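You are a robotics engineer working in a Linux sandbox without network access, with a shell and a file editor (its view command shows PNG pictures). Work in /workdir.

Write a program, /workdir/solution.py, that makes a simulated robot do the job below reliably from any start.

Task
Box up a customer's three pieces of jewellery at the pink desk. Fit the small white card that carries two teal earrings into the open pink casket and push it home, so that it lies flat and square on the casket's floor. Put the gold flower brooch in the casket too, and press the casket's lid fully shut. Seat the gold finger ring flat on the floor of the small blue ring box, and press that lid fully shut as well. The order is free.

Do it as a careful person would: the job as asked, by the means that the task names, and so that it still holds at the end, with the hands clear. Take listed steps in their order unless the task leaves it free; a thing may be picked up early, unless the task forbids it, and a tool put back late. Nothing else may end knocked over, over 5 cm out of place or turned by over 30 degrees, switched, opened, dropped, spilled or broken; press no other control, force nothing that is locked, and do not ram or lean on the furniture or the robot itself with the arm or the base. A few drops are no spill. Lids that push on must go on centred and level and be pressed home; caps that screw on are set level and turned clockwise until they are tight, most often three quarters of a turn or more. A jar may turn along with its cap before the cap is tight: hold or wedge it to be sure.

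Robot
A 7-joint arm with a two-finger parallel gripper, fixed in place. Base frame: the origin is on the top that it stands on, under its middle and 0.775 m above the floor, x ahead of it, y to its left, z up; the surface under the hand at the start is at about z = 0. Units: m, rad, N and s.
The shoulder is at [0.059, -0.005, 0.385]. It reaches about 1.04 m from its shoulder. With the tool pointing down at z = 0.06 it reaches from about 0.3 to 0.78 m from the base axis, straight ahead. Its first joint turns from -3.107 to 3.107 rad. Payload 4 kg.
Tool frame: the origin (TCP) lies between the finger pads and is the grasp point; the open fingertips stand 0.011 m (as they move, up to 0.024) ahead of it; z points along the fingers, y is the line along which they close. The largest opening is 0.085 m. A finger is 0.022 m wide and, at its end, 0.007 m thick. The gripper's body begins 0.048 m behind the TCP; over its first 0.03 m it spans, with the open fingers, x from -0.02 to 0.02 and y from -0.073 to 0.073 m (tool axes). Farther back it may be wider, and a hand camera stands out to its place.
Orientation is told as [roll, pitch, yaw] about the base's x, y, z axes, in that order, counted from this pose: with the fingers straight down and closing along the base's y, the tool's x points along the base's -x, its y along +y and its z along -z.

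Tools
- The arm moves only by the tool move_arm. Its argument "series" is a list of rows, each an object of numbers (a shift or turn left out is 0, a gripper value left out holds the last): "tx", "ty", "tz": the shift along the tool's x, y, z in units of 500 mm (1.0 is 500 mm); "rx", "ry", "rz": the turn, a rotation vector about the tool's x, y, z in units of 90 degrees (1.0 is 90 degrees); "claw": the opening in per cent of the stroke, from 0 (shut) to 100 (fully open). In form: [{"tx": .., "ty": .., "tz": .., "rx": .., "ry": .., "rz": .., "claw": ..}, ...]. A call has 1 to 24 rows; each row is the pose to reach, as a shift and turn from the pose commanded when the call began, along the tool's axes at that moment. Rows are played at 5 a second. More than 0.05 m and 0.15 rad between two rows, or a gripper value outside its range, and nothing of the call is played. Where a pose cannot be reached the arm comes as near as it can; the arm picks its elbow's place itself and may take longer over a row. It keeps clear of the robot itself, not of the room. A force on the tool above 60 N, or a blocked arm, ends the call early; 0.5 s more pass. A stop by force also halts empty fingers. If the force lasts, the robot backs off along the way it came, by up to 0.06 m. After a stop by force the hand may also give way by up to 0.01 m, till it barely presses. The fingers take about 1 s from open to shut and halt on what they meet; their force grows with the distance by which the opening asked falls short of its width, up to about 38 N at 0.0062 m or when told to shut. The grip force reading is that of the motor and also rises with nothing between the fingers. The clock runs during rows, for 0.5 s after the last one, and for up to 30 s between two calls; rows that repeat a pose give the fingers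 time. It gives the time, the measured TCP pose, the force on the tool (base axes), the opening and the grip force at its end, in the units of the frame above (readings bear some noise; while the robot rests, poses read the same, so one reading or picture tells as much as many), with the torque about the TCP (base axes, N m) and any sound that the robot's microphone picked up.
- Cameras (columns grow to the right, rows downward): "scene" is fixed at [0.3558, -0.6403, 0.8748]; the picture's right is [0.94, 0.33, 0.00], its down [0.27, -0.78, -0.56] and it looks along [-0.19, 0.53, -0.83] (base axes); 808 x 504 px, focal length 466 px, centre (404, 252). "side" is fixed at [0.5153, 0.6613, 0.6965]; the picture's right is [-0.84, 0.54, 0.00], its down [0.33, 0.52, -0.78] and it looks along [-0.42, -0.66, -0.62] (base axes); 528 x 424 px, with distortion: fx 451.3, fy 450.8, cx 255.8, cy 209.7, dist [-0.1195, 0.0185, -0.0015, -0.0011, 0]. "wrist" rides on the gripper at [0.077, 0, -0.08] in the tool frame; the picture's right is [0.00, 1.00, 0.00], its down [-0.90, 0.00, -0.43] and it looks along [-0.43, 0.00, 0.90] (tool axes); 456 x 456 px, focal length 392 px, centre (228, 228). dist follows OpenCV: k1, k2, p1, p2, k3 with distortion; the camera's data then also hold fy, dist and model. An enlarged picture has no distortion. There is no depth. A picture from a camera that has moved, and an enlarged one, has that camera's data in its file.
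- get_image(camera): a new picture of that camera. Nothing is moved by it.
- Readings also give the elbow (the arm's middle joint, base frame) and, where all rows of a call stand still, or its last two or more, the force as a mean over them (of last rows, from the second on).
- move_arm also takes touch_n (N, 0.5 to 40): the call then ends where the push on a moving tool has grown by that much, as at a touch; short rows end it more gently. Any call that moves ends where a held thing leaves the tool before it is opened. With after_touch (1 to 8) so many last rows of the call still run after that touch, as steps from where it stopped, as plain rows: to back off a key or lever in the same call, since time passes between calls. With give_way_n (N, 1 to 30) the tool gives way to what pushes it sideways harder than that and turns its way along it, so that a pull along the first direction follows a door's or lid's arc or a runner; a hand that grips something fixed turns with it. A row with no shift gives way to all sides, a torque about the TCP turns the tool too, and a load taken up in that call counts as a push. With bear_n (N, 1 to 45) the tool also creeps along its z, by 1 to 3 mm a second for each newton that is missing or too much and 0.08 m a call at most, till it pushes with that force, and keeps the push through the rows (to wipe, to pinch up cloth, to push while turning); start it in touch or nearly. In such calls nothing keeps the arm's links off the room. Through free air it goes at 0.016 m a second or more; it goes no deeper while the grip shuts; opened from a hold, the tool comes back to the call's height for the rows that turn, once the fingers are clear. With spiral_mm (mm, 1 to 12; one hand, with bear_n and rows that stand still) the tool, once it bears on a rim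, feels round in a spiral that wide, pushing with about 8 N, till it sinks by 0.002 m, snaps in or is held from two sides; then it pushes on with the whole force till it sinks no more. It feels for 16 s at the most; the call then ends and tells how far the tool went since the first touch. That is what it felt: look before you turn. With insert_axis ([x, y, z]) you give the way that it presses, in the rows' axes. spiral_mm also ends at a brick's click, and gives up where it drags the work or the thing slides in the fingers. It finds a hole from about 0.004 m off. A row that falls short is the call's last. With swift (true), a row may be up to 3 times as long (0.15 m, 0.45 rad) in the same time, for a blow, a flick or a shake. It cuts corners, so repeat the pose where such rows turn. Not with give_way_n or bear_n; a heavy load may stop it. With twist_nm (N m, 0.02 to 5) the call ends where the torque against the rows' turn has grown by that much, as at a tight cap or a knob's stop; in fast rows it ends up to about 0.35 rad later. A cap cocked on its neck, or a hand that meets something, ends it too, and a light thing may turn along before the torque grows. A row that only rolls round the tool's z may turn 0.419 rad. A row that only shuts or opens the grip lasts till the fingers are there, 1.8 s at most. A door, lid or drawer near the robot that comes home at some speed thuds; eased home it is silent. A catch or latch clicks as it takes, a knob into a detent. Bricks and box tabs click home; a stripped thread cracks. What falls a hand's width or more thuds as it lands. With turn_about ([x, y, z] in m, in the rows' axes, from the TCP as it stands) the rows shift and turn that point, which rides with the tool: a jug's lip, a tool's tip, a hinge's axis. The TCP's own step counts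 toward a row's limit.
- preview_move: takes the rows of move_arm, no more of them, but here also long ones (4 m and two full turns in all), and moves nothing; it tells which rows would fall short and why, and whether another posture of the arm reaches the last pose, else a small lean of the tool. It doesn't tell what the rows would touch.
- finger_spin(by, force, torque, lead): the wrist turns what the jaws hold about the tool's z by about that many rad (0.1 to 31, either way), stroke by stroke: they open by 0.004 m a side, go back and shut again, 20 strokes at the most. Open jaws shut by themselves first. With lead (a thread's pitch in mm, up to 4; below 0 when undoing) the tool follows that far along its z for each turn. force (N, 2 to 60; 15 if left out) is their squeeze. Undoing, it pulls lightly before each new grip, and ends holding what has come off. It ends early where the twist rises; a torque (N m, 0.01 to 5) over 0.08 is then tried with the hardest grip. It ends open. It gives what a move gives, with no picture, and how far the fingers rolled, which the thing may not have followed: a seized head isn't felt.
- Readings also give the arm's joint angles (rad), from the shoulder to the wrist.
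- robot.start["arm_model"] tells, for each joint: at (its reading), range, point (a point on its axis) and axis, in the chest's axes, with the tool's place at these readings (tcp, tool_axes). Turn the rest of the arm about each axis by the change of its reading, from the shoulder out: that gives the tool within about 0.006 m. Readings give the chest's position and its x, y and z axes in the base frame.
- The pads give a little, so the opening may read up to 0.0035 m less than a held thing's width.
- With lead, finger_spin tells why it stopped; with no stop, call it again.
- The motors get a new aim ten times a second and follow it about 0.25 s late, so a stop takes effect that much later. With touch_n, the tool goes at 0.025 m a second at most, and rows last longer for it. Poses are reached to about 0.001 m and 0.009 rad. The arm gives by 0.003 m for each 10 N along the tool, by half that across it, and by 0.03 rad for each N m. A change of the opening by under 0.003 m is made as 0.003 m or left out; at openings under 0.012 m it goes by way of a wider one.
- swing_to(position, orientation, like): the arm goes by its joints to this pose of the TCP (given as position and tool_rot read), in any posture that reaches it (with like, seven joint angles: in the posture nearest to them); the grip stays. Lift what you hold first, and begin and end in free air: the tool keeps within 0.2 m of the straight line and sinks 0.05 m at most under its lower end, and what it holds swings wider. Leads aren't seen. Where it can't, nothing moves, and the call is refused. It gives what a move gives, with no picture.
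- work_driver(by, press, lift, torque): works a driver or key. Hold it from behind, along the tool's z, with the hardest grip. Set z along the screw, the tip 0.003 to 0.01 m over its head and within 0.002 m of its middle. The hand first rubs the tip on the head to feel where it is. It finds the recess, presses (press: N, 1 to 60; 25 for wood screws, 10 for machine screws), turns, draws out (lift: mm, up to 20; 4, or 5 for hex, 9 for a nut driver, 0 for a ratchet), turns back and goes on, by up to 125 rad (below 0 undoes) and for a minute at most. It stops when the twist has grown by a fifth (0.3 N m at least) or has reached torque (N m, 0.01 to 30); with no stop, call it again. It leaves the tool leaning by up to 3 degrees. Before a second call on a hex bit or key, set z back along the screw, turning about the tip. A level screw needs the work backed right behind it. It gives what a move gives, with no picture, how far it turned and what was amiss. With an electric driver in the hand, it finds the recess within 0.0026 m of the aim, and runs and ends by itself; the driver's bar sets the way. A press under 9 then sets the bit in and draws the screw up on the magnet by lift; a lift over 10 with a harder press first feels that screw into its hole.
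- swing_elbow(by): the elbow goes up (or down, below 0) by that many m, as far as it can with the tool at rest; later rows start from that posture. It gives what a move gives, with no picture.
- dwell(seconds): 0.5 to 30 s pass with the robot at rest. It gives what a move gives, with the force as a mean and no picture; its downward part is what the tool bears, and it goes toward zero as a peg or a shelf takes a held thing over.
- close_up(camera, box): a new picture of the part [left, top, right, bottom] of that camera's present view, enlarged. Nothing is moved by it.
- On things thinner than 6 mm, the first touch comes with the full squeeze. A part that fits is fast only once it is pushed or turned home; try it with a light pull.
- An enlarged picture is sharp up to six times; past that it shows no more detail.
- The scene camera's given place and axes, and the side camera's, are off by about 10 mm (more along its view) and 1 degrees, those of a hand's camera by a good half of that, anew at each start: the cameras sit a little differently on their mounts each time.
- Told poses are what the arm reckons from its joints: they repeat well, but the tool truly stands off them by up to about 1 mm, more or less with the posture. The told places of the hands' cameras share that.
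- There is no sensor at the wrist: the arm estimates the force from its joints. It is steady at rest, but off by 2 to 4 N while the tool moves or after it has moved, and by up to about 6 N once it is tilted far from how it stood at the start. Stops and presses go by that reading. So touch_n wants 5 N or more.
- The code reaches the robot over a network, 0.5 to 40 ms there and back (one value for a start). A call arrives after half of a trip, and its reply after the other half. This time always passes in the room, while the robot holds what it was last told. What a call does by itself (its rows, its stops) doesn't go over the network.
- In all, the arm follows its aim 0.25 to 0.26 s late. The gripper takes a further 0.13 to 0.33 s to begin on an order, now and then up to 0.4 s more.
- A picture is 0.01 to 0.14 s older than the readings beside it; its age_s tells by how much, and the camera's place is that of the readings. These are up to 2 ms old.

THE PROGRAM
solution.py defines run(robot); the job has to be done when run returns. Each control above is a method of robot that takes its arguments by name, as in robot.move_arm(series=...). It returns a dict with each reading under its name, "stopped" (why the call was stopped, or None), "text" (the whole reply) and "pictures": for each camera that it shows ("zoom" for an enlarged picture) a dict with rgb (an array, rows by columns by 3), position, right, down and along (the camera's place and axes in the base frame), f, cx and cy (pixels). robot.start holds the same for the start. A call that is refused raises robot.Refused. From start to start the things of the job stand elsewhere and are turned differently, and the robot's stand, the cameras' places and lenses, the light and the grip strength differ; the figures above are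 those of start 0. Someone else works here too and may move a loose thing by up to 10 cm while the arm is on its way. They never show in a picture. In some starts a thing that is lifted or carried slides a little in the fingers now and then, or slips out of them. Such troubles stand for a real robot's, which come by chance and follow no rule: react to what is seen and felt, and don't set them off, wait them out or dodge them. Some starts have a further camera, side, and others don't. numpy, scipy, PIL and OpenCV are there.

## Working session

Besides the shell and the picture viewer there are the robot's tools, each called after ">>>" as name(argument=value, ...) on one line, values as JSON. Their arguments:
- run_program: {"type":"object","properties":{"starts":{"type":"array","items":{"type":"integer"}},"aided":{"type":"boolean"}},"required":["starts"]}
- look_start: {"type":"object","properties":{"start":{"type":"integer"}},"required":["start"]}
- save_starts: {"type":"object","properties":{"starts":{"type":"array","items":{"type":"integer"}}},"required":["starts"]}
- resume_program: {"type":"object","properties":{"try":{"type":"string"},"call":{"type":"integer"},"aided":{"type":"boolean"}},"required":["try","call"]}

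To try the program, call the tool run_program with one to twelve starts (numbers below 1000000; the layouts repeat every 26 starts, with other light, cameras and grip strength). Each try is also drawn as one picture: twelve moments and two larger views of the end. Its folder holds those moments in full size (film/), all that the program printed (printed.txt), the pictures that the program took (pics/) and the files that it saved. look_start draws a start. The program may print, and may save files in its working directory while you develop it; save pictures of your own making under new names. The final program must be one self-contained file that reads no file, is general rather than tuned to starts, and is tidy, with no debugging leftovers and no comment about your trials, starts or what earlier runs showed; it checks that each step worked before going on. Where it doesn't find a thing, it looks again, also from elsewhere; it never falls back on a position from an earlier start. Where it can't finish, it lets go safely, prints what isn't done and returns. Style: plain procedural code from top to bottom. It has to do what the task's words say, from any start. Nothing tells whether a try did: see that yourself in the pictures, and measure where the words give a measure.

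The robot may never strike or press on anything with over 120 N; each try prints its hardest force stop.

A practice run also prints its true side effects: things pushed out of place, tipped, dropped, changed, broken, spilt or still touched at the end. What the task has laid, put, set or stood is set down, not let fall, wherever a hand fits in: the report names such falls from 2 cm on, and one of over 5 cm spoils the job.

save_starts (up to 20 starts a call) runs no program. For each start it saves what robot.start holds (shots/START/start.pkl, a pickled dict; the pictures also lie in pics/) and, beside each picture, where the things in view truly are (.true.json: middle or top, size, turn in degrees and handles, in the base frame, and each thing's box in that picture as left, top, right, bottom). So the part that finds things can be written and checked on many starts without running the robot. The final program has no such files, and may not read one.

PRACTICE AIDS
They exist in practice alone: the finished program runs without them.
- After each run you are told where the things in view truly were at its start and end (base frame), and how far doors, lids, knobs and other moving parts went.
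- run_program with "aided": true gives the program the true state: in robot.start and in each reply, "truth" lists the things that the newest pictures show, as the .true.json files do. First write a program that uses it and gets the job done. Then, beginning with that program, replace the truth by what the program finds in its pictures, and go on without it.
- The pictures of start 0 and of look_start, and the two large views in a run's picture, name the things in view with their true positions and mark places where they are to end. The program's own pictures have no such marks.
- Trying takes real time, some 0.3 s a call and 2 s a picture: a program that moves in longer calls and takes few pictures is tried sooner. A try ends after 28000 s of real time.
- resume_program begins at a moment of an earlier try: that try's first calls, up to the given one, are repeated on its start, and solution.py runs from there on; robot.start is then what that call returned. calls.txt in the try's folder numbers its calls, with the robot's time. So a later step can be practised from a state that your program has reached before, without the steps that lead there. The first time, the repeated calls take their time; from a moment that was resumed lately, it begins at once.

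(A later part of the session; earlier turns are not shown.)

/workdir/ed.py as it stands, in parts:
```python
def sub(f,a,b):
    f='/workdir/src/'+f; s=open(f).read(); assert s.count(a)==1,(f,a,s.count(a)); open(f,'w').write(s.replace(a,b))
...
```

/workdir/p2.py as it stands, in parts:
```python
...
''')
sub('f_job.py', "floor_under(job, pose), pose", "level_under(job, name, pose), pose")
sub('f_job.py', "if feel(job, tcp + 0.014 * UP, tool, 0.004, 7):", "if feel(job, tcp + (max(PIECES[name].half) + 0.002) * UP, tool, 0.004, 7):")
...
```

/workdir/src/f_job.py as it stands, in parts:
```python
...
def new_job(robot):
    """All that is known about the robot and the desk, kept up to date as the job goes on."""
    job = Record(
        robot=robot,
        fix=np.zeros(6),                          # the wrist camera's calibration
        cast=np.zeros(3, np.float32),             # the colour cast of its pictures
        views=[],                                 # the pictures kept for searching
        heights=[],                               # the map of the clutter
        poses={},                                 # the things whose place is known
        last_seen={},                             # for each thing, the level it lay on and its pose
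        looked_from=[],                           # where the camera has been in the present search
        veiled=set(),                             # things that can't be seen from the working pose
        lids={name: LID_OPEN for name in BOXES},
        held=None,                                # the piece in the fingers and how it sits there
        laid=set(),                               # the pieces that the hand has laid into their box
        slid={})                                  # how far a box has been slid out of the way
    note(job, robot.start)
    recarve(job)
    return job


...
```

```bash
cd /workdir; python3 - <<'E'
from ed import *
sub('f_job.py','''        laid=set(),                               # the pieces that the hand has laid into their box
        slid={})                                  # how far a box has been slid out of the way
''','''        taken_at=None,                            # the tool's pose when it took that piece
        laid=set(),                               # the pieces that the hand has laid into their box
        slid={},                                  # how far a box has been slid out of the way
        chosen=None,                              # how the hand is held in the present try
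        tried=[],                                 # how it was held in the failed tries at this step
        trouble=None)                             # what ended the last of them
''')
E
./build.sh dev; awk 'length>120' core.py
```

```text
(no output)
```

>>> run_program(starts=[334,318,313,330,326,325,319,316,327,335,322,323], aided=true)

```text
start 334: the program ran to its end; ended at 332 s after 235 calls; force stops 0; side effects: none; picture: runs/045_start334/film.png
truly, at the start (base frame, m): drop earring card middle [0.005, -0.189, 0.005], turned -87.0 degrees; pink trinket casket top [0.13, -0.27, 0.024], turned -90.0 degrees; flower brooch middle [0.234, -0.117, 0.005], turned 170.0 degrees; pink trinket casket lid middle [0.193, -0.27, 0.078], turned to 100.0 degrees (shut 0.0, open 100.0); finger ring middle [0.018, -0.326, 0.003], turned -45.0 degrees; blue ring box top [0.15, -0.42, 0.012], turned 180.0 degrees; blue ring box lid middle [0.15, -0.46, 0.043], turned to 100.0 degrees (shut 0.0, open 100.0); church picture tile middle [0.033, -0.576, 0.14], turned -178.0 degrees; owl picture tile middle [0.143, -0.576, 0.14], turned 177.0 degrees; lace box lid middle [0.132, -0.564, 0.082], turned -178.0 degrees; cash register seven key middle [0.089, -0.66, 0.155], slid to -0.0 (shut 0.0, open 0.003); cash register four key middle [0.047, -0.66, 0.142], slid to -0.0 (shut 0.0, open 0.003); rose picture tile middle [0.253, -0.576, 0.14], turned -172.0 degrees; cash register one key middle [0.005, -0.66, 0.129], slid to -0.0 (shut 0.0, open 0.003); cash register eight key middle [0.089, -0.701, 0.155], slid to -0.0 (shut 0.0, open 0.003); cash register five key middle [0.047, -0.701, 0.142], slid to -0.0 (shut 0.0, open 0.003)
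truly, at the end (base frame, m): drop earring card middle [0.127, -0.281, 0.029], turned -90.0 degrees; pink trinket casket top [0.13, -0.269, 0.024], turned -90.0 degrees; flower brooch middle [0.134, -0.233, 0.029], turned 67.0 degrees; pink trinket casket lid middle [0.13, -0.269, 0.057], turned to -0.0 degrees (shut 0.0, open 100.0); finger ring middle [0.152, -0.422, 0.015], turned -25.0 degrees; blue ring box top [0.151, -0.42, 0.012], turned 179.0 degrees; blue ring box lid middle [0.151, -0.419, 0.033], turned to -0.0 degrees (shut 0.0, open 100.0); trinket casket middle [0.13, -0.269, 0.02], turned -90.0 degrees; card terminal ok key middle [0.253, -0.297, 0.02], slid to -0.0 (shut 0.0, open 0.003); ring box middle [0.151, -0.42, 0.01], turned 179.0 degrees; card terminal middle [0.28, -0.345, 0.021], turned -172.0 degrees; marker cap middle [0.432, -0.271, 0.164], turned 180.0 degrees; size marker middle [0.326, -0.256, 0.009], turned -130.0 degrees; owl picture tile middle [0.143, -0.576, 0.14], turned 177.0 degrees; hand gel cap middle [0.324, -0.48, 0.097], turned 180.0 degrees; size marker middle [0.34, -0.303, 0.009], turned -160.0 degrees
truly, parts that move: pink trinket casket lid turns from 0 (shut) to 100 (open) degrees: 100 at the start, -0 to 100 on the way, -0 at the end; blue ring box lid turns from 0 (shut) to 100 (open) degrees: 100 at the start, -0 to 100 on the way, -0 at the end; cash register seven key slides from 0 (shut) to 3 (open) mm: -0 at the start, -0 to -0 on the way, -0 at the end; cash register four key slides from 0 (shut) to 3 (open) mm: -0 at the start, -0 to -0 on the way, -0 at the end; cash register one key slides from 0 (shut) to 3 (open) mm: -0 at the start, -0 to -0 on the way, -0 at the end; cash register eight key slides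 from 0 (shut) to 3 (open) mm: -0 at the start, -0 to -0 on the way, -0 at the end; cash register five key slides from 0 (shut) to 3 (open) mm: -0 at the start, -0 to -0 on the way, -0 at the end; card terminal ok key slides from 0 (shut) to 3 (open) mm: -0 at the start, -0 to -0 on the way, -0 at the end
[158] pack: the arm would not come all the way down
[235] All three pieces are packed and both lids are shut.

start 318: the program ran to its end; ended at 723 s after 537 calls; force stops 0; side effects: boxed ring was dropped, not set down; picture: runs/045_start318/film.png
truly, at the start (base frame, m): drop earring card middle [0.021, -0.197, 0.005], turned 95.0 degrees; pink trinket casket top [0.13, -0.27, 0.024], turned -90.0 degrees; flower brooch middle [0.186, -0.157, 0.005], turned 92.0 degrees; pink trinket casket lid middle [0.193, -0.27, 0.078], turned to 100.0 degrees (shut 0.0, open 100.0); finger ring middle [0.03, -0.253, 0.003], turned 24.0 degrees; blue ring box top [0.15, -0.42, 0.012], turned 180.0 degrees; blue ring box lid middle [0.15, -0.46, 0.043], turned to 100.0 degrees (shut 0.0, open 100.0); marker cap middle [0.432, -0.271, 0.164], turned 180.0 degrees; pompom pen middle [0.467, -0.251, 0.103], turned 180.0 degrees; marker pen middle [0.432, -0.271, 0.087], turned 180.0 degrees; pencil middle [0.46, -0.285, 0.079], turned 180.0 degrees; wire bead necklace middle [0.433, -0.476, 0.163], turned 110.0 degrees; pen pot middle [0.452, -0.263, 0.055], turned 180.0 degrees; hand gel cap middle [0.324, -0.48, 0.097], turned 180.0 degrees; size marker middle [0.34, -0.303, 0.009], turned -160.0 degrees; wire bead necklace middle [0.476, -0.514, 0.181], turned 20.0 degrees
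truly, at the end (base frame, m): drop earring card middle [0.129, -0.279, 0.029], turned 90.0 degrees; pink trinket casket top [0.13, -0.269, 0.024], turned -90.0 degrees; flower brooch middle [0.13, -0.233, 0.029], turned -22.0 degrees; pink trinket casket lid middle [0.13, -0.269, 0.057], turned to -0.0 degrees (shut 0.0, open 100.0); finger ring middle [0.148, -0.418, 0.015], turned -115.0 degrees; blue ring box top [0.149, -0.418, 0.012], turned -178.0 degrees; blue ring box lid middle [0.149, -0.418, 0.033], turned to -0.0 degrees (shut 0.0, open 100.0); trinket casket middle [0.13, -0.269, 0.02], turned -90.0 degrees; card terminal ok key middle [0.255, -0.296, 0.02], slid to -0.0 (shut 0.0, open 0.003); ring box middle [0.149, -0.418, 0.01], turned -178.0 degrees; card terminal middle [0.282, -0.345, 0.021], turned -172.0 degrees; marker cap middle [0.432, -0.271, 0.164], turned 180.0 degrees; size marker middle [0.326, -0.256, 0.009], turned -130.0 degrees; owl picture tile middle [0.143, -0.576, 0.14], turned 177.0 degrees; hand gel cap middle [0.324, -0.48, 0.097], turned 180.0 degrees; size marker middle [0.34, -0.303, 0.009], turned -160.0 degrees
truly, parts that move: pink trinket casket lid turns from 0 (shut) to 100 (open) degrees: 100 at the start, -0 to 100 on the way, -0 at the end; blue ring box lid turns from 0 (shut) to 100 (open) degrees: 100 at the start, -0 to 100 on the way, -0 at the end; card terminal ok key slides from 0 (shut) to 3 (open) mm: -0 at the start, -0 to -0 on the way, -0 at the end; cash register seven key slides from 0 (shut) to 3 (open) mm: -0 at the start, -0 to -0 on the way, -0 at the end; cash register four key slides from 0 (shut) to 3 (open) mm: -0 at the start, -0 to -0 on the way, -0 at the end; cash register eight key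 slides from 0 (shut) to 3 (open) mm: -0 at the start, -0 to -0 on the way, -0 at the end; cash register one key slides from 0 (shut) to 3 (open) mm: -0 at the start, -0 to -0 on the way, -0 at the end; pink desk middle drawer slides from 0 (shut) to 220 (open) mm: 0 at the start, 0 to 0 on the way, 0 at the end
[74] pack: the ring slipped out of the fingers
[95] pack: the arm would not come all the way down
[112] pack: the fingers closed to 9 mm, which is not the ring
[171] pack: the fingers closed to 0 mm, which is not the ring
[217] pack: the ring slipped out of the fingers
[294] pack: the ring slipped out of the fingers
[402] pack: the brooch slipped out of the fingers
[463] pack: the arm would not come all the way down
[537] All three pieces are packed and both lids are shut.

start 313: the program ran to its end; ended at 284 s after 208 calls; force stops 0; side effects: none; picture: runs/045_start313/film.png
truly, at the start (base frame, m): drop earring card middle [-0.051, -0.179, 0.005], turned 20.0 degrees; pink trinket casket top [0.13, -0.27, 0.024], turned -90.0 degrees; flower brooch middle [0.285, -0.185, 0.005], turned -177.0 degrees; pink trinket casket lid middle [0.193, -0.27, 0.078], turned to 100.0 degrees (shut 0.0, open 100.0); finger ring middle [0.023, -0.313, 0.003], turned 166.0 degrees; blue ring box top [0.15, -0.42, 0.012], turned 180.0 degrees; blue ring box lid middle [0.15, -0.46, 0.043], turned to 100.0 degrees (shut 0.0, open 100.0); church picture tile middle [0.033, -0.576, 0.14], turned -178.0 degrees; owl picture tile middle [0.143, -0.576, 0.14], turned 177.0 degrees; cash register seven key middle [0.089, -0.66, 0.155], slid to -0.0 (shut 0.0, open 0.003); cash register four key middle [0.047, -0.66, 0.142], slid to -0.0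 (shut 0.0, open 0.003); lace box lid middle [0.132, -0.564, 0.082], turned -178.0 degrees; cash register one key middle [0.005, -0.66, 0.129], slid to -0.0 (shut 0.0, open 0.003); cash register eight key middle [0.089, -0.701, 0.155], slid to -0.0 (shut 0.0, open 0.003); cash register five key middle [0.047, -0.701, 0.142], slid to -0.0 (shut 0.0, open 0.003); rose picture tile middle [0.253, -0.576, 0.14], turned -172.0 degrees
truly, at the end (base frame, m): drop earring card middle [0.129, -0.281, 0.029], turned -90.0 degrees; pink trinket casket top [0.13, -0.27, 0.024], turned -90.0 degrees; flower brooch middle [0.134, -0.234, 0.029], turned 112.0 degrees; pink trinket casket lid middle [0.13, -0.27, 0.057], turned to -0.0 degrees (shut 0.0, open 100.0); finger ring middle [0.148, -0.422, 0.015], turned -179.0 degrees; blue ring box top [0.149, -0.421, 0.012], turned 180.0 degrees; blue ring box lid middle [0.149, -0.42, 0.033], turned to -0.0 degrees (shut 0.0, open 100.0); trinket casket middle [0.13, -0.27, 0.02], turned -90.0 degrees; card terminal ok key middle [0.253, -0.297, 0.02], slid to -0.0 (shut 0.0, open 0.003); ring box middle [0.149, -0.421, 0.01], turned 180.0 degrees; card terminal middle [0.28, -0.345, 0.021], turned -172.0 degrees; marker cap middle [0.432, -0.271, 0.164], turned 180.0 degrees; owl picture tile middle [0.143, -0.576, 0.14], turned 177.0 degrees; size marker middle [0.326, -0.256, 0.009], turned -130.0 degrees; hand gel cap middle [0.324, -0.48, 0.097], turned 180.0 degrees; size marker middle [0.34, -0.303, 0.009], turned -160.0 degrees
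truly, parts that move: pink trinket casket lid turns from 0 (shut) to 100 (open) degrees: 100 at the start, -0 to 100 on the way, -0 at the end; blue ring box lid turns from 0 (shut) to 100 (open) degrees: 100 at the start, -0 to 100 on the way, -0 at the end; cash register seven key slides from 0 (shut) to 3 (open) mm: -0 at the start, -0 to -0 on the way, -0 at the end; cash register four key slides from 0 (shut) to 3 (open) mm: -0 at the start, -0 to -0 on the way, -0 at the end; cash register one key slides from 0 (shut) to 3 (open) mm: -0 at the start, -0 to -0 on the way, -0 at the end; cash register eight key slides from 0 (shut) to 3 (open) mm: -0 at the start, -0 to -0 on the way, -0 at the end; cash register five key slides from 0 (shut) to 3 (open) mm: -0 at the start, -0 to -0 on the way, -0 at the end; cash register two key slides from 0 (shut) to 3 (open) mm: -0 at the start, -0 to -0 on the way, -0 at the end
[208] All three pieces are packed and both lids are shut.

start 330: the program ran to its end; ended at 365 s after 255 calls; force stops 0; side effects: none; picture: runs/045_start330/film.png
truly, at the start (base frame, m): drop earring card middle [0.301, -0.44, 0.005], turned -144.0 degrees; pink trinket casket top [0.283, -0.099, 0.024], turned -45.0 degrees; flower brooch middle [0.173, 0.049, 0.005], turned 111.0 degrees; pink trinket casket lid middle [0.327, -0.055, 0.078], turned to 100.0 degrees (shut 0.0, open 100.0); finger ring middle [0.185, -0.329, 0.003], turned 53.0 degrees; blue ring box top [0.403, -0.191, 0.012], turned -135.0 degrees; blue ring box lid middle [0.431, -0.219, 0.043], turned to 100.0 degrees (shut 0.0, open 100.0); owl picture tile middle [0.509, -0.306, 0.14], turned -138.0 degrees; church picture tile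 middle [0.431, -0.384, 0.14], turned -133.0 degrees; cash register seven key middle [0.53, -0.403, 0.155], slid to -0.0 (shut 0.0, open 0.003); cash register four key middle [0.5, -0.433, 0.142], slid to -0.0 (shut 0.0, open 0.003); rose picture tile middle [0.586, -0.229, 0.14], turned -127.0 degrees; cash register eight key middle [0.559, -0.433, 0.155], slid to -0.0 (shut 0.0, open 0.003); lace box lid middle [0.492, -0.306, 0.082], turned -133.0 degrees; cash register five key middle [0.529, -0.462, 0.142], slid to -0.0 (shut 0.0, open 0.003); cash register one key middle [0.47, -0.463, 0.129], slid to -0.0 (shut 0.0, open 0.003)
truly, at the end (base frame, m): drop earring card middle [0.29, -0.106, 0.029], turned -46.0 degrees; pink trinket casket top [0.281, -0.097, 0.024], turned -45.0 degrees; flower brooch middle [0.258, -0.071, 0.029], turned -51.0 degrees; pink trinket casket lid middle [0.281, -0.097, 0.057], turned to -0.0 degrees (shut 0.0, open 100.0); finger ring middle [0.403, -0.19, 0.015], turned -172.0 degrees; blue ring box top [0.403, -0.191, 0.012], turned -135.0 degrees; blue ring box lid middle [0.403, -0.19, 0.033], turned to -0.0 degrees (shut 0.0, open 100.0); trinket casket middle [0.281, -0.097, 0.02], turned -45.0 degrees; card terminal ok key middle [0.389, -0.031, 0.02], slid to -0.0 (shut 0.0, open 0.003); ring box middle [0.403, -0.191, 0.01], turned -135.0 degrees; card terminal middle [0.442, -0.046, 0.021], turned -127.0 degrees; marker cap middle [0.497, 0.114, 0.164], turned -135.0 degrees; size marker middle [0.411, 0.05, 0.009], turned -85.0 degrees; owl picture tile middle [0.509, -0.306, 0.14], turned -138.0 degrees; hand gel cap middle [0.569, -0.11, 0.097], turned -135.0 degrees; size marker middle [0.455, 0.026, 0.009],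 turned -115.0 degrees
truly, parts that move: pink trinket casket lid turns from 0 (shut) to 100 (open) degrees: 100 at the start, -0 to 100 on the way, -0 at the end; blue ring box lid turns from 0 (shut) to 100 (open) degrees: 100 at the start, -0 to 100 on the way, -0 at the end; cash register seven key slides from 0 (shut) to 3 (open) mm: -0 at the start, -0 to -0 on the way, -0 at the end; cash register four key slides from 0 (shut) to 3 (open) mm: -0 at the start, -0 to -0 on the way, -0 at the end; cash register eight key slides from 0 (shut) to 3 (open) mm: -0 at the start, -0 to -0 on the way, -0 at the end; cash register five key slides from 0 (shut) to 3 (open) mm: -0 at the start, -0 to -0 on the way, -0 at the end; cash register one key slides from 0 (shut) to 3 (open) mm: -0 at the start, -0 to -0 on the way, -0 at the end; card terminal ok key slides from 0 (shut) to 3 (open) mm: -0 at the start, -0 to -0 on the way, -0 at the end
[116] pack: the fingers closed to 0 mm, which is not the brooch
[255] All three pieces are packed and both lids are shut.

start 326: the program ran to its end; ended at 309 s after 237 calls; force stops 0; side effects: none; picture: runs/045_start326/film.png
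truly, at the start (base frame, m): drop earring card middle [0.226, -0.291, 0.005], turned -56.0 degrees; pink trinket casket top [0.283, -0.099, 0.024], turned -45.0 degrees; flower brooch middle [0.162, -0.011, 0.005], turned 111.0 degrees; pink trinket casket lid middle [0.327, -0.055, 0.078], turned to 100.0 degrees (shut 0.0, open 100.0); finger ring middle [0.153, -0.271, 0.003], turned 53.0 degrees; blue ring box top [0.403, -0.191, 0.012], turned -135.0 degrees; blue ring box lid middle [0.431, -0.219, 0.043], turned to 100.0 degrees (shut 0.0, open 100.0); rose picture tile middle [0.586, -0.229, 0.14], turned -127.0 degrees; owl picture tile middle [0.509, -0.306, 0.14], turned -138.0 degrees; wire bead necklace middle [0.667, -0.097, 0.163], turned -115.0 degrees; hand gel cap middle [0.569, -0.11, 0.097], turned -135.0 degrees; wire bead necklace middle [0.676, -0.077, 0.172], turned -115.0 degrees; cash register seven key middle [0.53, -0.403, 0.155], slid to -0.0 (shut 0.0, open 0.003); wire bead necklace middle [0.643, -0.03, 0.163], turned 155.0 degrees; church picture tile middle [0.431, -0.384, 0.14], turned -133.0 degrees; lace box lid middle [0.492, -0.306, 0.082], turned -133.0 degrees
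truly, at the end (base frame, m): drop earring card middle [0.29, -0.107, 0.029], turned -44.0 degrees; pink trinket casket top [0.283, -0.099, 0.024], turned -45.0 degrees; flower brooch middle [0.254, -0.077, 0.029], turned -22.0 degrees; pink trinket casket lid middle [0.283, -0.099, 0.057], turned to -0.0 degrees (shut 0.0, open 100.0); finger ring middle [0.402, -0.191, 0.015], turned 166.0 degrees; blue ring box top [0.403, -0.191, 0.012], turned -135.0 degrees; blue ring box lid middle [0.403, -0.191, 0.033], turned to -0.0 degrees (shut 0.0, open 100.0); trinket casket middle [0.283, -0.099, 0.02], turned -45.0 degrees; card terminal ok key middle [0.389, -0.031, 0.02], slid to -0.0 (shut 0.0, open 0.003); ring box middle [0.403, -0.191, 0.01], turned -135.0 degrees; card terminal middle [0.442, -0.046, 0.021], turned -127.0 degrees; marker cap middle [0.497, 0.114, 0.164], turned -135.0 degrees; size marker middle [0.411, 0.05, 0.009], turned -85.0 degrees; owl picture tile middle [0.509, -0.306, 0.14], turned -138.0 degrees; hand gel cap middle [0.569, -0.11, 0.097], turned -135.0 degrees; size marker middle [0.455, 0.026, 0.009], turned -115.0 degrees
truly, parts that move: pink trinket casket lid turns from 0 (shut) to 100 (open) degrees: 100 at the start, -0 to 100 on the way, -0 at the end; blue ring box lid turns from 0 (shut) to 100 (open) degrees: 100 at the start, -0 to 100 on the way, -0 at the end; cash register seven key slides from 0 (shut) to 3 (open) mm: -0 at the start, -0 to -0 on the way, -0 at the end; card terminal ok key slides from 0 (shut) to 3 (open) mm: -0 at the start, -0 to -0 on the way, -0 at the end; cash register four key slides from 0 (shut) to 3 (open) mm: -0 at the start, -0 to -0 on the way, -0 at the end; cash register eight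 key slides from 0 (shut) to 3 (open) mm: -0 at the start, -0 to -0 on the way, -0 at the end; cash register one key slides from 0 (shut) to 3 (open) mm: -0 at the start, -0 to -0 on the way, -0 at the end; cash register two key slides from 0 (shut) to 3 (open) mm: -0 at the start, -0 to -0 on the way, -0 at the end
[68] pack: the fingers closed to 0 mm, which is not the ring
[237] All three pieces are packed and both lids are shut.

start 325: the program ran to its end; ended at 276 s after 202 calls; force stops 0; side effects: none; picture: runs/045_start325/film.png
truly, at the start (base frame, m): drop earring card middle [0.326, -0.309, 0.005], turned 139.0 degrees; pink trinket casket top [0.283, -0.099, 0.024], turned -45.0 degrees; flower brooch middle [0.177, -0.025, 0.005], turned -177.0 degrees; pink trinket casket lid middle [0.327, -0.055, 0.078], turned to 100.0 degrees (shut 0.0, open 100.0); finger ring middle [0.156, -0.223, 0.003], turned 115.0 degrees; blue ring box top [0.403, -0.191, 0.012], turned -135.0 degrees; blue ring box lid middle [0.431, -0.219, 0.043], turned to 100.0 degrees (shut 0.0, open 100.0); marker cap middle [0.497, 0.114, 0.164], turned -135.0 degrees; wire bead necklace middle [0.643, -0.03, 0.163], turned 155.0 degrees; pompom pen middle [0.508, 0.153, 0.103], turned -135.0 degrees; wire bead necklace middle [0.7, -0.026, 0.181], turned 65.0 degrees; wire bead necklace middle [0.709, -0.006, 0.181], turned 65.0 degrees; wire bead necklace middle [0.676, -0.077, 0.172], turned -115.0 degrees; wire bead necklace middle [0.667, -0.097, 0.163], turned -115.0 degrees; pencil middle [0.527, 0.124, 0.079], turned -135.0 degrees; marker pen middle [0.497, 0.114, 0.087], turned -135.0 degrees
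truly, at the end (base frame, m): drop earring card middle [0.289, -0.106, 0.029], turned 135.0 degrees; pink trinket casket top [0.281, -0.097, 0.024], turned -45.0 degrees; flower brooch middle [0.253, -0.074, 0.029], turned 23.0 degrees; pink trinket casket lid middle [0.281, -0.097, 0.057], turned to -0.0 degrees (shut 0.0, open 100.0); finger ring middle [0.401, -0.189, 0.015], turned -135.0 degrees; blue ring box top [0.403, -0.191, 0.012], turned -135.0 degrees; blue ring box lid middle [0.403, -0.191, 0.033], turned to -0.0 degrees (shut 0.0, open 100.0); trinket casket middle [0.281, -0.097, 0.02], turned -45.0 degrees; card terminal ok key middle [0.389, -0.031, 0.02], slid to -0.0 (shut 0.0, open 0.003); ring box middle [0.403, -0.191, 0.01], turned -135.0 degrees; card terminal middle [0.442, -0.046, 0.021], turned -127.0 degrees; marker cap middle [0.497, 0.114, 0.164], turned -135.0 degrees; size marker middle [0.411, 0.05, 0.009], turned -85.0 degrees; owl picture tile middle [0.509, -0.306, 0.14], turned -138.0 degrees; hand gel cap middle [0.569, -0.11, 0.097], turned -135.0 degrees; size marker middle [0.455, 0.026, 0.009], turned -115.0 degrees
truly, parts that move: pink trinket casket lid turns from 0 (shut) to 100 (open) degrees: 100 at the start, -0 to 100 on the way, -0 at the end; blue ring box lid turns from 0 (shut) to 100 (open) degrees: 100 at the start, -0 to 100 on the way, -0 at the end; card terminal ok key slides from 0 (shut) to 3 (open) mm: -0 at the start, -0 to -0 on the way, -0 at the end; cash register seven key slides from 0 (shut) to 3 (open) mm: -0 at the start, -0 to -0 on the way, -0 at the end; cash register four key slides from 0 (shut) to 3 (open) mm: -0 at the start, -0 to -0 on the way, -0 at the end; cash register eight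 key slides from 0 (shut) to 3 (open) mm: -0 at the start, -0 to -0 on the way, -0 at the end; cash register one key slides from 0 (shut) to 3 (open) mm: -0 at the start, -0 to -0 on the way, -0 at the end; cash register two key slides from 0 (shut) to 3 (open) mm: -0 at the start, -0 to -0 on the way, -0 at the end
[202] All three pieces are packed and both lids are shut.

start 319: the program ran to its end; ended at 314 s after 234 calls; force stops 0; side effects: none; picture: runs/045_start319/film.png
truly, at the start (base frame, m): drop earring card middle [0.023, -0.336, 0.005], turned -94.0 degrees; pink trinket casket top [0.13, -0.27, 0.024], turned -90.0 degrees; flower brooch middle [0.214, 0.046, 0.005], turned 0.0 degrees; pink trinket casket lid middle [0.193, -0.27, 0.078], turned to 100.0 degrees (shut 0.0, open 100.0); finger ring middle [0.037, -0.259, 0.003], turned 18.0 degrees; blue ring box top [0.15, -0.42, 0.012], turned 180.0 degrees; blue ring box lid middle [0.15, -0.46, 0.043], turned to 100.0 degrees (shut 0.0, open 100.0); church picture tile middle [0.033, -0.576, 0.14], turned -178.0 degrees; owl picture tile middle [0.143, -0.576, 0.14], turned 177.0 degrees; lace box lid middle [0.132, -0.564, 0.082], turned -178.0 degrees; cash register seven key middle [0.089, -0.66, 0.155], slid to -0.0 (shut 0.0, open 0.003); cash register four key middle [0.047, -0.66, 0.142], slid to -0.0 (shut 0.0, open 0.003); rose picture tile middle [0.253, -0.576, 0.14], turned -172.0 degrees; cash register one key middle [0.005, -0.66, 0.129], slid to -0.0 (shut 0.0, open 0.003); lace-covered box middle [0.132, -0.564, 0.041], turned -178.0 degrees; ring box middle [0.15, -0.42, 0.01], turned 180.0 degrees
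truly, at the end (base frame, m): drop earring card middle [0.128, -0.279, 0.029], turned -90.0 degrees; pink trinket casket top [0.129, -0.267, 0.024], turned -90.0 degrees; flower brooch middle [0.127, -0.232, 0.029], turned -167.0 degrees; pink trinket casket lid middle [0.129, -0.267, 0.057], turned to -0.0 degrees (shut 0.0, open 100.0); finger ring middle [0.149, -0.42, 0.015], turned -44.0 degrees; blue ring box top [0.149, -0.42, 0.012], turned -180.0 degrees; blue ring box lid middle [0.149, -0.42, 0.033], turned to -0.0 degrees (shut 0.0, open 100.0); trinket casket middle [0.129, -0.267, 0.02], turned -90.0 degrees; card terminal ok key middle [0.253, -0.297, 0.02], slid to -0.0 (shut 0.0, open 0.003); ring box middle [0.149, -0.42, 0.01], turned -180.0 degrees; card terminal middle [0.28, -0.345, 0.021], turned -172.0 degrees; marker cap middle [0.432, -0.271, 0.164], turned 180.0 degrees; size marker middle [0.326, -0.256, 0.009], turned -130.0 degrees; owl picture tile middle [0.143, -0.576, 0.14], turned 177.0 degrees; hand gel cap middle [0.324, -0.48, 0.097], turned 180.0 degrees; size marker middle [0.34, -0.303, 0.009], turned -160.0 degrees
truly, parts that move: pink trinket casket lid turns from 0 (shut) to 100 (open) degrees: 100 at the start, -0 to 100 on the way, -0 at the end; blue ring box lid turns from 0 (shut) to 100 (open) degrees: 100 at the start, -0 to 100 on the way, -0 at the end; cash register seven key slides from 0 (shut) to 3 (open) mm: -0 at the start, -0 to -0 on the way, -0 at the end; cash register four key slides from 0 (shut) to 3 (open) mm: -0 at the start, -0 to -0 on the way, -0 at the end; cash register one key slides from 0 (shut) to 3 (open) mm: -0 at the start, -0 to -0 on the way, -0 at the end; card terminal ok key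 slides from 0 (shut) to 3 (open) mm: -0 at the start, -0 to -0 on the way, -0 at the end; cash register two key slides from 0 (shut) to 3 (open) mm: -0 at the start, -0 to -0 on the way, -0 at the end; pink desk middle drawer slides from 0 (shut) to 220 (open) mm: 0 at the start, 0 to 0 on the way, 0 at the end
[125] pack: the fingers closed to 0 mm, which is not the brooch
[234] All three pieces are packed and both lids are shut.

start 316: the program ran to its end; ended at 279 s after 205 calls; force stops 0; side effects: none; picture: runs/045_start316/film.png
truly, at the start (base frame, m): drop earring card middle [-0.002, -0.328, 0.005], turned -108.0 degrees; flower brooch middle [0.172, 0.052, 0.005], turned 118.0 degrees; pink trinket casket lid middle [0.193, -0.27, 0.078], turned to 100.0 degrees (shut 0.0, open 100.0); finger ring middle [0.077, -0.391, 0.003], turned 172.0 degrees; blue ring box top [0.15, -0.42, 0.012], turned 180.0 degrees; blue ring box lid middle [0.15, -0.46, 0.043], turned to 100.0 degrees (shut 0.0, open 100.0); church picture tile middle [0.033, -0.576, 0.14], turned -178.0 degrees; cash register one key middle [0.005, -0.66, 0.129], slid to -0.0 (shut 0.0, open 0.003); cash register four key middle [0.047, -0.66, 0.142], slid to -0.0 (shut 0.0, open 0.003); owl picture tile middle [0.143, -0.576, 0.14], turned 177.0 degrees; cash register two key middle [0.005, -0.701, 0.129], slid to -0.0 (shut 0.0, open 0.003); cash register seven key middle [0.089, -0.659, 0.155], slid to -0.0 (shut 0.0, open 0.003); cash register five key middle [0.047, -0.701, 0.142], slid to -0.0 (shut 0.0, open 0.003); lace box lid middle [0.132, -0.564, 0.082], turned -178.0 degrees; cash register eight key middle [0.089, -0.701, 0.155], slid to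 -0.0 (shut 0.0, open 0.003); cash register three key middle [0.005, -0.743, 0.129], slid to -0.0 (shut 0.0, open 0.003)
truly, at the end (base frame, m): drop earring card middle [0.131, -0.28, 0.029], turned -90.0 degrees; pink trinket casket top [0.131, -0.268, 0.024], turned -90.0 degrees; flower brooch middle [0.136, -0.232, 0.029], turned -67.0 degrees; pink trinket casket lid middle [0.13, -0.268, 0.057], turned to -0.0 degrees (shut 0.0, open 100.0); finger ring middle [0.152, -0.421, 0.015], turned 180.0 degrees; blue ring box top [0.151, -0.421, 0.012], turned 180.0 degrees; blue ring box lid middle [0.151, -0.42, 0.033], turned to -0.0 degrees (shut 0.0, open 100.0); trinket casket middle [0.131, -0.268, 0.02], turned -90.0 degrees; card terminal ok key middle [0.253, -0.297, 0.02], slid to -0.0 (shut 0.0, open 0.003); ring box middle [0.151, -0.421, 0.01], turned 180.0 degrees; card terminal middle [0.28, -0.345, 0.021], turned -172.0 degrees; marker cap middle [0.432, -0.271, 0.164], turned -180.0 degrees; size marker middle [0.326, -0.256, 0.009], turned -130.0 degrees; owl picture tile middle [0.143, -0.576, 0.14], turned 177.0 degrees; hand gel cap middle [0.324, -0.48, 0.097], turned 180.0 degrees; size marker middle [0.34, -0.303, 0.009], turned -160.0 degrees
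truly, parts that move: pink trinket casket lid turns from 0 (shut) to 100 (open) degrees: 100 at the start, -0 to 100 on the way, -0 at the end; blue ring box lid turns from 0 (shut) to 100 (open) degrees: 100 at the start, -0 to 100 on the way, -0 at the end; cash register one key slides from 0 (shut) to 3 (open) mm: -0 at the start, -0 to -0 on the way, -0 at the end; cash register four key slides from 0 (shut) to 3 (open) mm: -0 at the start, -0 to -0 on the way, -0 at the end; cash register two key slides from 0 (shut) to 3 (open) mm: -0 at the start, -0 to -0 on the way, -0 at the end; cash register seven key slides from 0 (shut) to 3 (open) mm: -0 at the start, -0 to -0 on the way, -0 at the end; cash register five key slides from 0 (shut) to 3 (open) mm: -0 at the start, -0 to -0 on the way, -0 at the end; cash register eight key slides from 0 (shut) to 3 (open) mm: -0 at the start, -0 to -0 on the way, -0 at the end
[205] All three pieces are packed and both lids are shut.

start 327: the program ran to its end; ended at 357 s after 272 calls; force stops 0; side effects: none; picture: runs/045_start327/film.png
truly, at the start (base frame, m): drop earring card middle [-0.001, -0.259, 0.005], turned 126.0 degrees; pink trinket casket top [0.13, -0.27, 0.024], turned -90.0 degrees; flower brooch middle [0.296, -0.197, 0.005], turned -148.0 degrees; pink trinket casket lid middle [0.193, -0.27, 0.078], turned to 100.0 degrees (shut 0.0, open 100.0); finger ring middle [0.155, -0.368, 0.003], turned 48.0 degrees; blue ring box top [0.15, -0.42, 0.012], turned 180.0 degrees; blue ring box lid middle [0.15, -0.46, 0.043], turned to 100.0 degrees (shut 0.0, open 100.0); marker cap middle [0.432, -0.271, 0.164], turned 180.0 degrees; wire bead necklace middle [0.433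, -0.476, 0.163], turned 110.0 degrees; hand gel cap middle [0.324, -0.48, 0.097], turned 180.0 degrees; wire bead necklace middle [0.423, -0.533, 0.172], turned -160.0 degrees; wire bead necklace middle [0.403, -0.54, 0.163], turned -160.0 degrees; pompom pen middle [0.467, -0.251, 0.103], turned 180.0 degrees; wire bead necklace middle [0.476, -0.514, 0.181], turned 20.0 degrees; wire bead necklace middle [0.497, -0.506, 0.181], turned 20.0 degrees; rose picture tile middle [0.253, -0.576, 0.14], turned -172.0 degrees
truly, at the end (base frame, m): drop earring card middle [0.128, -0.281, 0.029], turned 90.0 degrees; pink trinket casket top [0.13, -0.267, 0.024], turned -91.0 degrees; flower brooch middle [0.131, -0.232, 0.029], turned 28.0 degrees; pink trinket casket lid middle [0.13, -0.267, 0.057], turned to -0.0 degrees (shut 0.0, open 100.0); finger ring middle [0.145, -0.422, 0.015], turned 121.0 degrees; blue ring box top [0.148, -0.421, 0.012], turned -180.0 degrees; blue ring box lid middle [0.148, -0.42, 0.033], turned to -0.0 degrees (shut 0.0, open 100.0); trinket casket middle [0.13, -0.267, 0.02], turned -91.0 degrees; card terminal ok key middle [0.253, -0.297, 0.02], slid to -0.0 (shut 0.0, open 0.003); ring box middle [0.148, -0.421, 0.01], turned -180.0 degrees; card terminal middle [0.28, -0.345, 0.021], turned -172.0 degrees; marker cap middle [0.432, -0.271, 0.164], turned 180.0 degrees; size marker middle [0.326, -0.256, 0.009], turned -130.0 degrees; owl picture tile middle [0.143, -0.576, 0.14], turned 177.0 degrees; hand gel cap middle [0.324, -0.48, 0.097], turned 180.0 degrees; size marker middle [0.34, -0.303, 0.009], turned -160.0 degrees
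truly, parts that move: pink trinket casket lid turns from 0 (shut) to 100 (open) degrees: 100 at the start, -0 to 100 on the way, -0 at the end; blue ring box lid turns from 0 (shut) to 100 (open) degrees: 100 at the start, -0 to 100 on the way, -0 at the end; card terminal ok key slides from 0 (shut) to 3 (open) mm: -0 at the start, -0 to -0 on the way, -0 at the end; cash register seven key slides from 0 (shut) to 3 (open) mm: -0 at the start, -0 to -0 on the way, -0 at the end; cash register four key slides from 0 (shut) to 3 (open) mm: -0 at the start, -0 to -0 on the way, -0 at the end; cash register one key slides from 0 (shut) to 3 (open) mm: -0 at the start, -0 to -0 on the way, -0 at the end; cash register eight key slides from 0 (shut) to 3 (open) mm: -0 at the start, -0 to -0 on the way, -0 at the end; cash register five key slides from 0 (shut) to 3 (open) mm: -0 at the start, -0 to -0 on the way, -0 at the end
[60] pack: the fingers closed to 0 mm, which is not the ring
[97] pack: the ring slipped out of the fingers
[178] pack: the brooch slipped out of the fingers
[272] All three pieces are packed and both lids are shut.

start 335: the program ran to its end; ended at 341 s after 227 calls; force stops 0; side effects: none; picture: runs/045_start335/film.png
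truly, at the start (base frame, m): drop earring card middle [0.33, 0.24, 0.005], turned -63.0 degrees; flower brooch middle [-0.085, 0.239, 0.005], turned -40.0 degrees; pink trinket casket lid middle [0.055, 0.327, 0.078], turned to 100.0 degrees (shut 0.0, open 100.0); finger ring middle [0.139, 0.218, 0.003], turned -20.0 degrees; blue ring box top [0.191, 0.403, 0.012], turned -45.0 degrees; blue ring box lid middle [0.219, 0.431, 0.043], turned to 100.0 degrees (shut 0.0, open 100.0); church picture tile middle [0.384, 0.431, 0.14], turned -43.0 degrees; cash register one key middle [0.463, 0.47, 0.129], slid to -0.0 (shut 0.0, open 0.003); cash register four key middle [0.433, 0.5, 0.142], slid to -0.0 (shut 0.0, open 0.003); cash register seven key middle [0.403, 0.529, 0.155], slid to -0.0 (shut 0.0, open 0.003); cash register two key middle [0.492, 0.499, 0.129], slid to -0.0 (shut 0.0, open 0.003); owl picture tile middle [0.306, 0.509, 0.14], turned -48.0 degrees; cash register five key middle [0.462, 0.529, 0.142], slid to -0.0 (shut 0.0, open 0.003); cash register eight key middle [0.433, 0.559, 0.155], slid to -0.0 (shut 0.0, open 0.003); lace box lid middle [0.306, 0.492, 0.082], turned -43.0 degrees; cash register three key middle [0.521, 0.529, 0.129], slid to -0.0 (shut 0.0, open 0.003)
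truly, at the end (base frame, m): drop earring card middle [0.107, 0.29, 0.029], turned -135.0 degrees; pink trinket casket top [0.099, 0.283, 0.024], turned 45.0 degrees; flower brooch middle [0.073, 0.258, 0.029], turned -111.0 degrees; pink trinket casket lid middle [0.099, 0.283, 0.057], turned to -0.0 degrees (shut 0.0, open 100.0); finger ring middle [0.197, 0.403, 0.015], turned -155.0 degrees; blue ring box top [0.192, 0.402, 0.012], turned -45.0 degrees; blue ring box lid middle [0.192, 0.401, 0.033], turned to -0.0 degrees (shut 0.0, open 100.0); trinket casket middle [0.099, 0.283, 0.02], turned 45.0 degrees; card terminal ok key middle [0.031, 0.389, 0.02], slid to -0.0 (shut 0.0, open 0.003); ring box middle [0.192, 0.402, 0.01], turned -45.0 degrees; card terminal middle [0.046, 0.442, 0.021], turned -37.0 degrees; marker cap middle [-0.114, 0.497, 0.164], turned -45.0 degrees; size marker middle [-0.05, 0.411, 0.009], turned 5.0 degrees; owl picture tile middle [0.306, 0.509, 0.14], turned -48.0 degrees; hand gel cap middle [0.111, 0.569, 0.097], turned -45.0 degrees; size marker middle [-0.026, 0.455, 0.009], turned -25.0 degrees
truly, parts that move: pink trinket casket lid turns from 0 (shut) to 100 (open) degrees: 100 at the start, -0 to 100 on the way, -0 at the end; blue ring box lid turns from 0 (shut) to 100 (open) degrees: 100 at the start, -0 to 100 on the way, -0 at the end; cash register one key slides from 0 (shut) to 3 (open) mm: -0 at the start, -0 to -0 on the way, -0 at the end; cash register four key slides from 0 (shut) to 3 (open) mm: -0 at the start, -0 to -0 on the way, -0 at the end; cash register seven key slides from 0 (shut) to 3 (open) mm: -0 at the start, -0 to -0 on the way, -0 at the end; cash register two key slides from 0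 (shut) to 3 (open) mm: -0 at the start, -0 to -0 on the way, -0 at the end; cash register five key slides from 0 (shut) to 3 (open) mm: -0 at the start, -0 to -0 on the way, -0 at the end; cash register eight key slides from 0 (shut) to 3 (open) mm: -0 at the start, -0 to -0 on the way, -0 at the end
[51] pack: the fingers closed to 0 mm, which is not the ring
[227] All three pieces are packed and both lids are shut.

start 322: the program ran to its end; ended at 287 s after 213 calls; force stops 0; side effects: none; picture: runs/045_start322/film.png
truly, at the start (base frame, m): drop earring card middle [0.316, -0.262, 0.005], turned 145.0 degrees; pink trinket casket top [0.283, -0.099, 0.024], turned -45.0 degrees; flower brooch middle [0.294, 0.181, 0.005], turned 44.0 degrees; pink trinket casket lid middle [0.327, -0.055, 0.078], turned to 100.0 degrees (shut 0.0, open 100.0); finger ring middle [0.263, -0.226, 0.003], turned 102.0 degrees; blue ring box top [0.403, -0.191, 0.012], turned -135.0 degrees; blue ring box lid middle [0.431, -0.219, 0.043], turned to 100.0 degrees (shut 0.0, open 100.0); marker cap middle [0.497, 0.114, 0.164], turned -135.0 degrees; pompom pen middle [0.508, 0.153, 0.103], turned -135.0 degrees; wire bead necklace middle [0.643, -0.03, 0.163], turned 155.0 degrees; wire bead necklace middle [0.7, -0.026, 0.181], turned 65.0 degrees; wire bead necklace middle [0.709, -0.006, 0.181], turned 65.0 degrees; wire bead necklace middle [0.676, -0.077, 0.172], turned -115.0 degrees; pencil middle [0.527, 0.124, 0.079], turned -135.0 degrees; wire bead necklace middle [0.667, -0.097, 0.163], turned -115.0 degrees; marker pen middle [0.497, 0.114, 0.087], turned -135.0 degrees
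truly, at the end (base frame, m): drop earring card middle [0.29, -0.108, 0.029], turned 135.0 degrees; pink trinket casket top [0.283, -0.099, 0.024], turned -45.0 degrees; flower brooch middle [0.26, -0.073, 0.029], turned -18.0 degrees; pink trinket casket lid middle [0.283, -0.099, 0.057], turned to -0.0 degrees (shut 0.0, open 100.0); finger ring middle [0.406, -0.188, 0.015], turned 158.0 degrees; blue ring box top [0.403, -0.191, 0.012], turned -135.0 degrees; blue ring box lid middle [0.403, -0.191, 0.033], turned to -0.0 degrees (shut 0.0, open 100.0); trinket casket middle [0.283, -0.099, 0.02], turned -45.0 degrees; card terminal ok key middle [0.389, -0.031, 0.02], slid to -0.0 (shut 0.0, open 0.003); ring box middle [0.403, -0.191, 0.01], turned -135.0 degrees; card terminal middle [0.442, -0.046, 0.021], turned -127.0 degrees; marker cap middle [0.497, 0.114, 0.164], turned -135.0 degrees; owl picture tile middle [0.509, -0.306, 0.14], turned -138.0 degrees; size marker middle [0.411, 0.05, 0.009], turned -85.0 degrees; hand gel cap middle [0.569, -0.11, 0.097], turned -135.0 degrees; church picture tile middle [0.431, -0.384, 0.14], turned -133.0 degrees
truly, parts that move: pink trinket casket lid turns from 0 (shut) to 100 (open) degrees: 100 at the start, -0 to 100 on the way, -0 at the end; blue ring box lid turns from 0 (shut) to 100 (open) degrees: 100 at the start, -0 to 100 on the way, -0 at the end; card terminal ok key slides from 0 (shut) to 3 (open) mm: -0 at the start, -0 to -0 on the way, -0 at the end; cash register seven key slides from 0 (shut) to 3 (open) mm: -0 at the start, -0 to -0 on the way, -0 at the end; cash register five key slides from 0 (shut) to 3 (open) mm: -0 at the start, -0 to -0 on the way, -0 at the end; cash register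 four key slides from 0 (shut) to 3 (open) mm: -0 at the start, -0 to -0 on the way, -0 at the end; cash register eight key slides from 0 (shut) to 3 (open) mm: -0 at the start, -0 to -0 on the way, -0 at the end; cash register two key slides from 0 (shut) to 3 (open) mm: -0 at the start, -0 to -0 on the way, -0 at the end
[78] pack: the ring slipped out of the fingers
[159] pack: the card slipped out of the fingers
[213] All three pieces are packed and both lids are shut.

start 323: the program ran to its end; ended at 279 s after 195 calls; force stops 0; side effects: none; picture: runs/045_start323/film.png
truly, at the start (base frame, m): drop earring card middle [0.281, -0.347, 0.005], turned 52.0 degrees; pink trinket casket top [0.283, -0.099, 0.024], turned -45.0 degrees; flower brooch middle [0.271, 0.291, 0.005], turned -82.0 degrees; pink trinket casket lid middle [0.327, -0.055, 0.078], turned to 100.0 degrees (shut 0.0, open 100.0); finger ring middle [0.187, -0.218, 0.003], turned -121.0 degrees; blue ring box top [0.403, -0.191, 0.012], turned -135.0 degrees; blue ring box lid middle [0.431, -0.219, 0.043], turned to 100.0 degrees (shut 0.0, open 100.0); church picture tile middle [0.431, -0.384, 0.14], turned -133.0 degrees; cash register four key middle [0.5, -0.433, 0.142], slid to -0.0 (shut 0.0, open 0.003); cash register one key middle [0.47, -0.463, 0.129], slid to -0.0 (shut 0.0, open 0.003); cash register seven key middle [0.529, -0.403, 0.155], slid to -0.0 (shut 0.0, open 0.003); owl picture tile middle [0.509, -0.306, 0.14], turned -138.0 degrees; cash register five key middle [0.529, -0.462, 0.142], slid to -0.0 (shut 0.0, open 0.003); cash register two key middle [0.499, -0.492, 0.129], slid to -0.0 (shut 0.0, open 0.003); cash register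 eight key middle [0.559, -0.433, 0.155], slid to -0.0 (shut 0.0, open 0.003); lace box lid middle [0.492, -0.306, 0.082], turned -133.0 degrees
truly, at the end (base frame, m): drop earring card middle [0.288, -0.107, 0.029], turned 135.0 degrees; pink trinket casket top [0.283, -0.099, 0.024], turned -45.0 degrees; flower brooch middle [0.258, -0.075, 0.029], turned 173.0 degrees; pink trinket casket lid middle [0.282, -0.099, 0.057], turned to -0.0 degrees (shut 0.0, open 100.0); finger ring middle [0.404, -0.191, 0.015], turned -15.0 degrees; blue ring box top [0.404, -0.191, 0.012], turned -135.0 degrees; blue ring box lid middle [0.404, -0.191, 0.033], turned to -0.0 degrees (shut 0.0, open 100.0); trinket casket middle [0.283, -0.099, 0.02], turned -45.0 degrees; card terminal ok key middle [0.389, -0.031, 0.02], slid to -0.0 (shut 0.0, open 0.003); ring box middle [0.404, -0.191, 0.01], turned -135.0 degrees; card terminal middle [0.442, -0.046, 0.021], turned -127.0 degrees; marker cap middle [0.497, 0.114, 0.164], turned -135.0 degrees; owl picture tile middle [0.509, -0.306, 0.14], turned -138.0 degrees; size marker middle [0.411, 0.05, 0.009], turned -85.0 degrees; hand gel cap middle [0.569, -0.111, 0.097], turned -135.0 degrees; size marker middle [0.455, 0.026, 0.009], turned -115.0 degrees
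truly, parts that move: pink trinket casket lid turns from 0 (shut) to 100 (open) degrees: 100 at the start, -0 to 100 on the way, -0 at the end; blue ring box lid turns from 0 (shut) to 100 (open) degrees: 100 at the start, -0 to 100 on the way, -0 at the end; cash register four key slides from 0 (shut) to 3 (open) mm: -0 at the start, -0 to -0 on the way, -0 at the end; cash register one key slides from 0 (shut) to 3 (open) mm: -0 at the start, -0 to -0 on the way, -0 at the end; cash register seven key slides from 0 (shut) to 3 (open) mm: -0 at the start, -0 to -0 on the way, -0 at the end; cash register five key slides from 0 (shut) to 3 (open) mm: -0 at the start, -0 to -0 on the way, -0 at the end; cash register two key slides from 0 (shut) to 3 (open) mm: -0 at the start, -0 to -0 on the way, -0 at the end; cash register eight key slides from 0 (shut) to 3 (open) mm: -0 at the start, -0 to -0 on the way, -0 at the end
[195] All three pieces are packed and both lids are shut.
```

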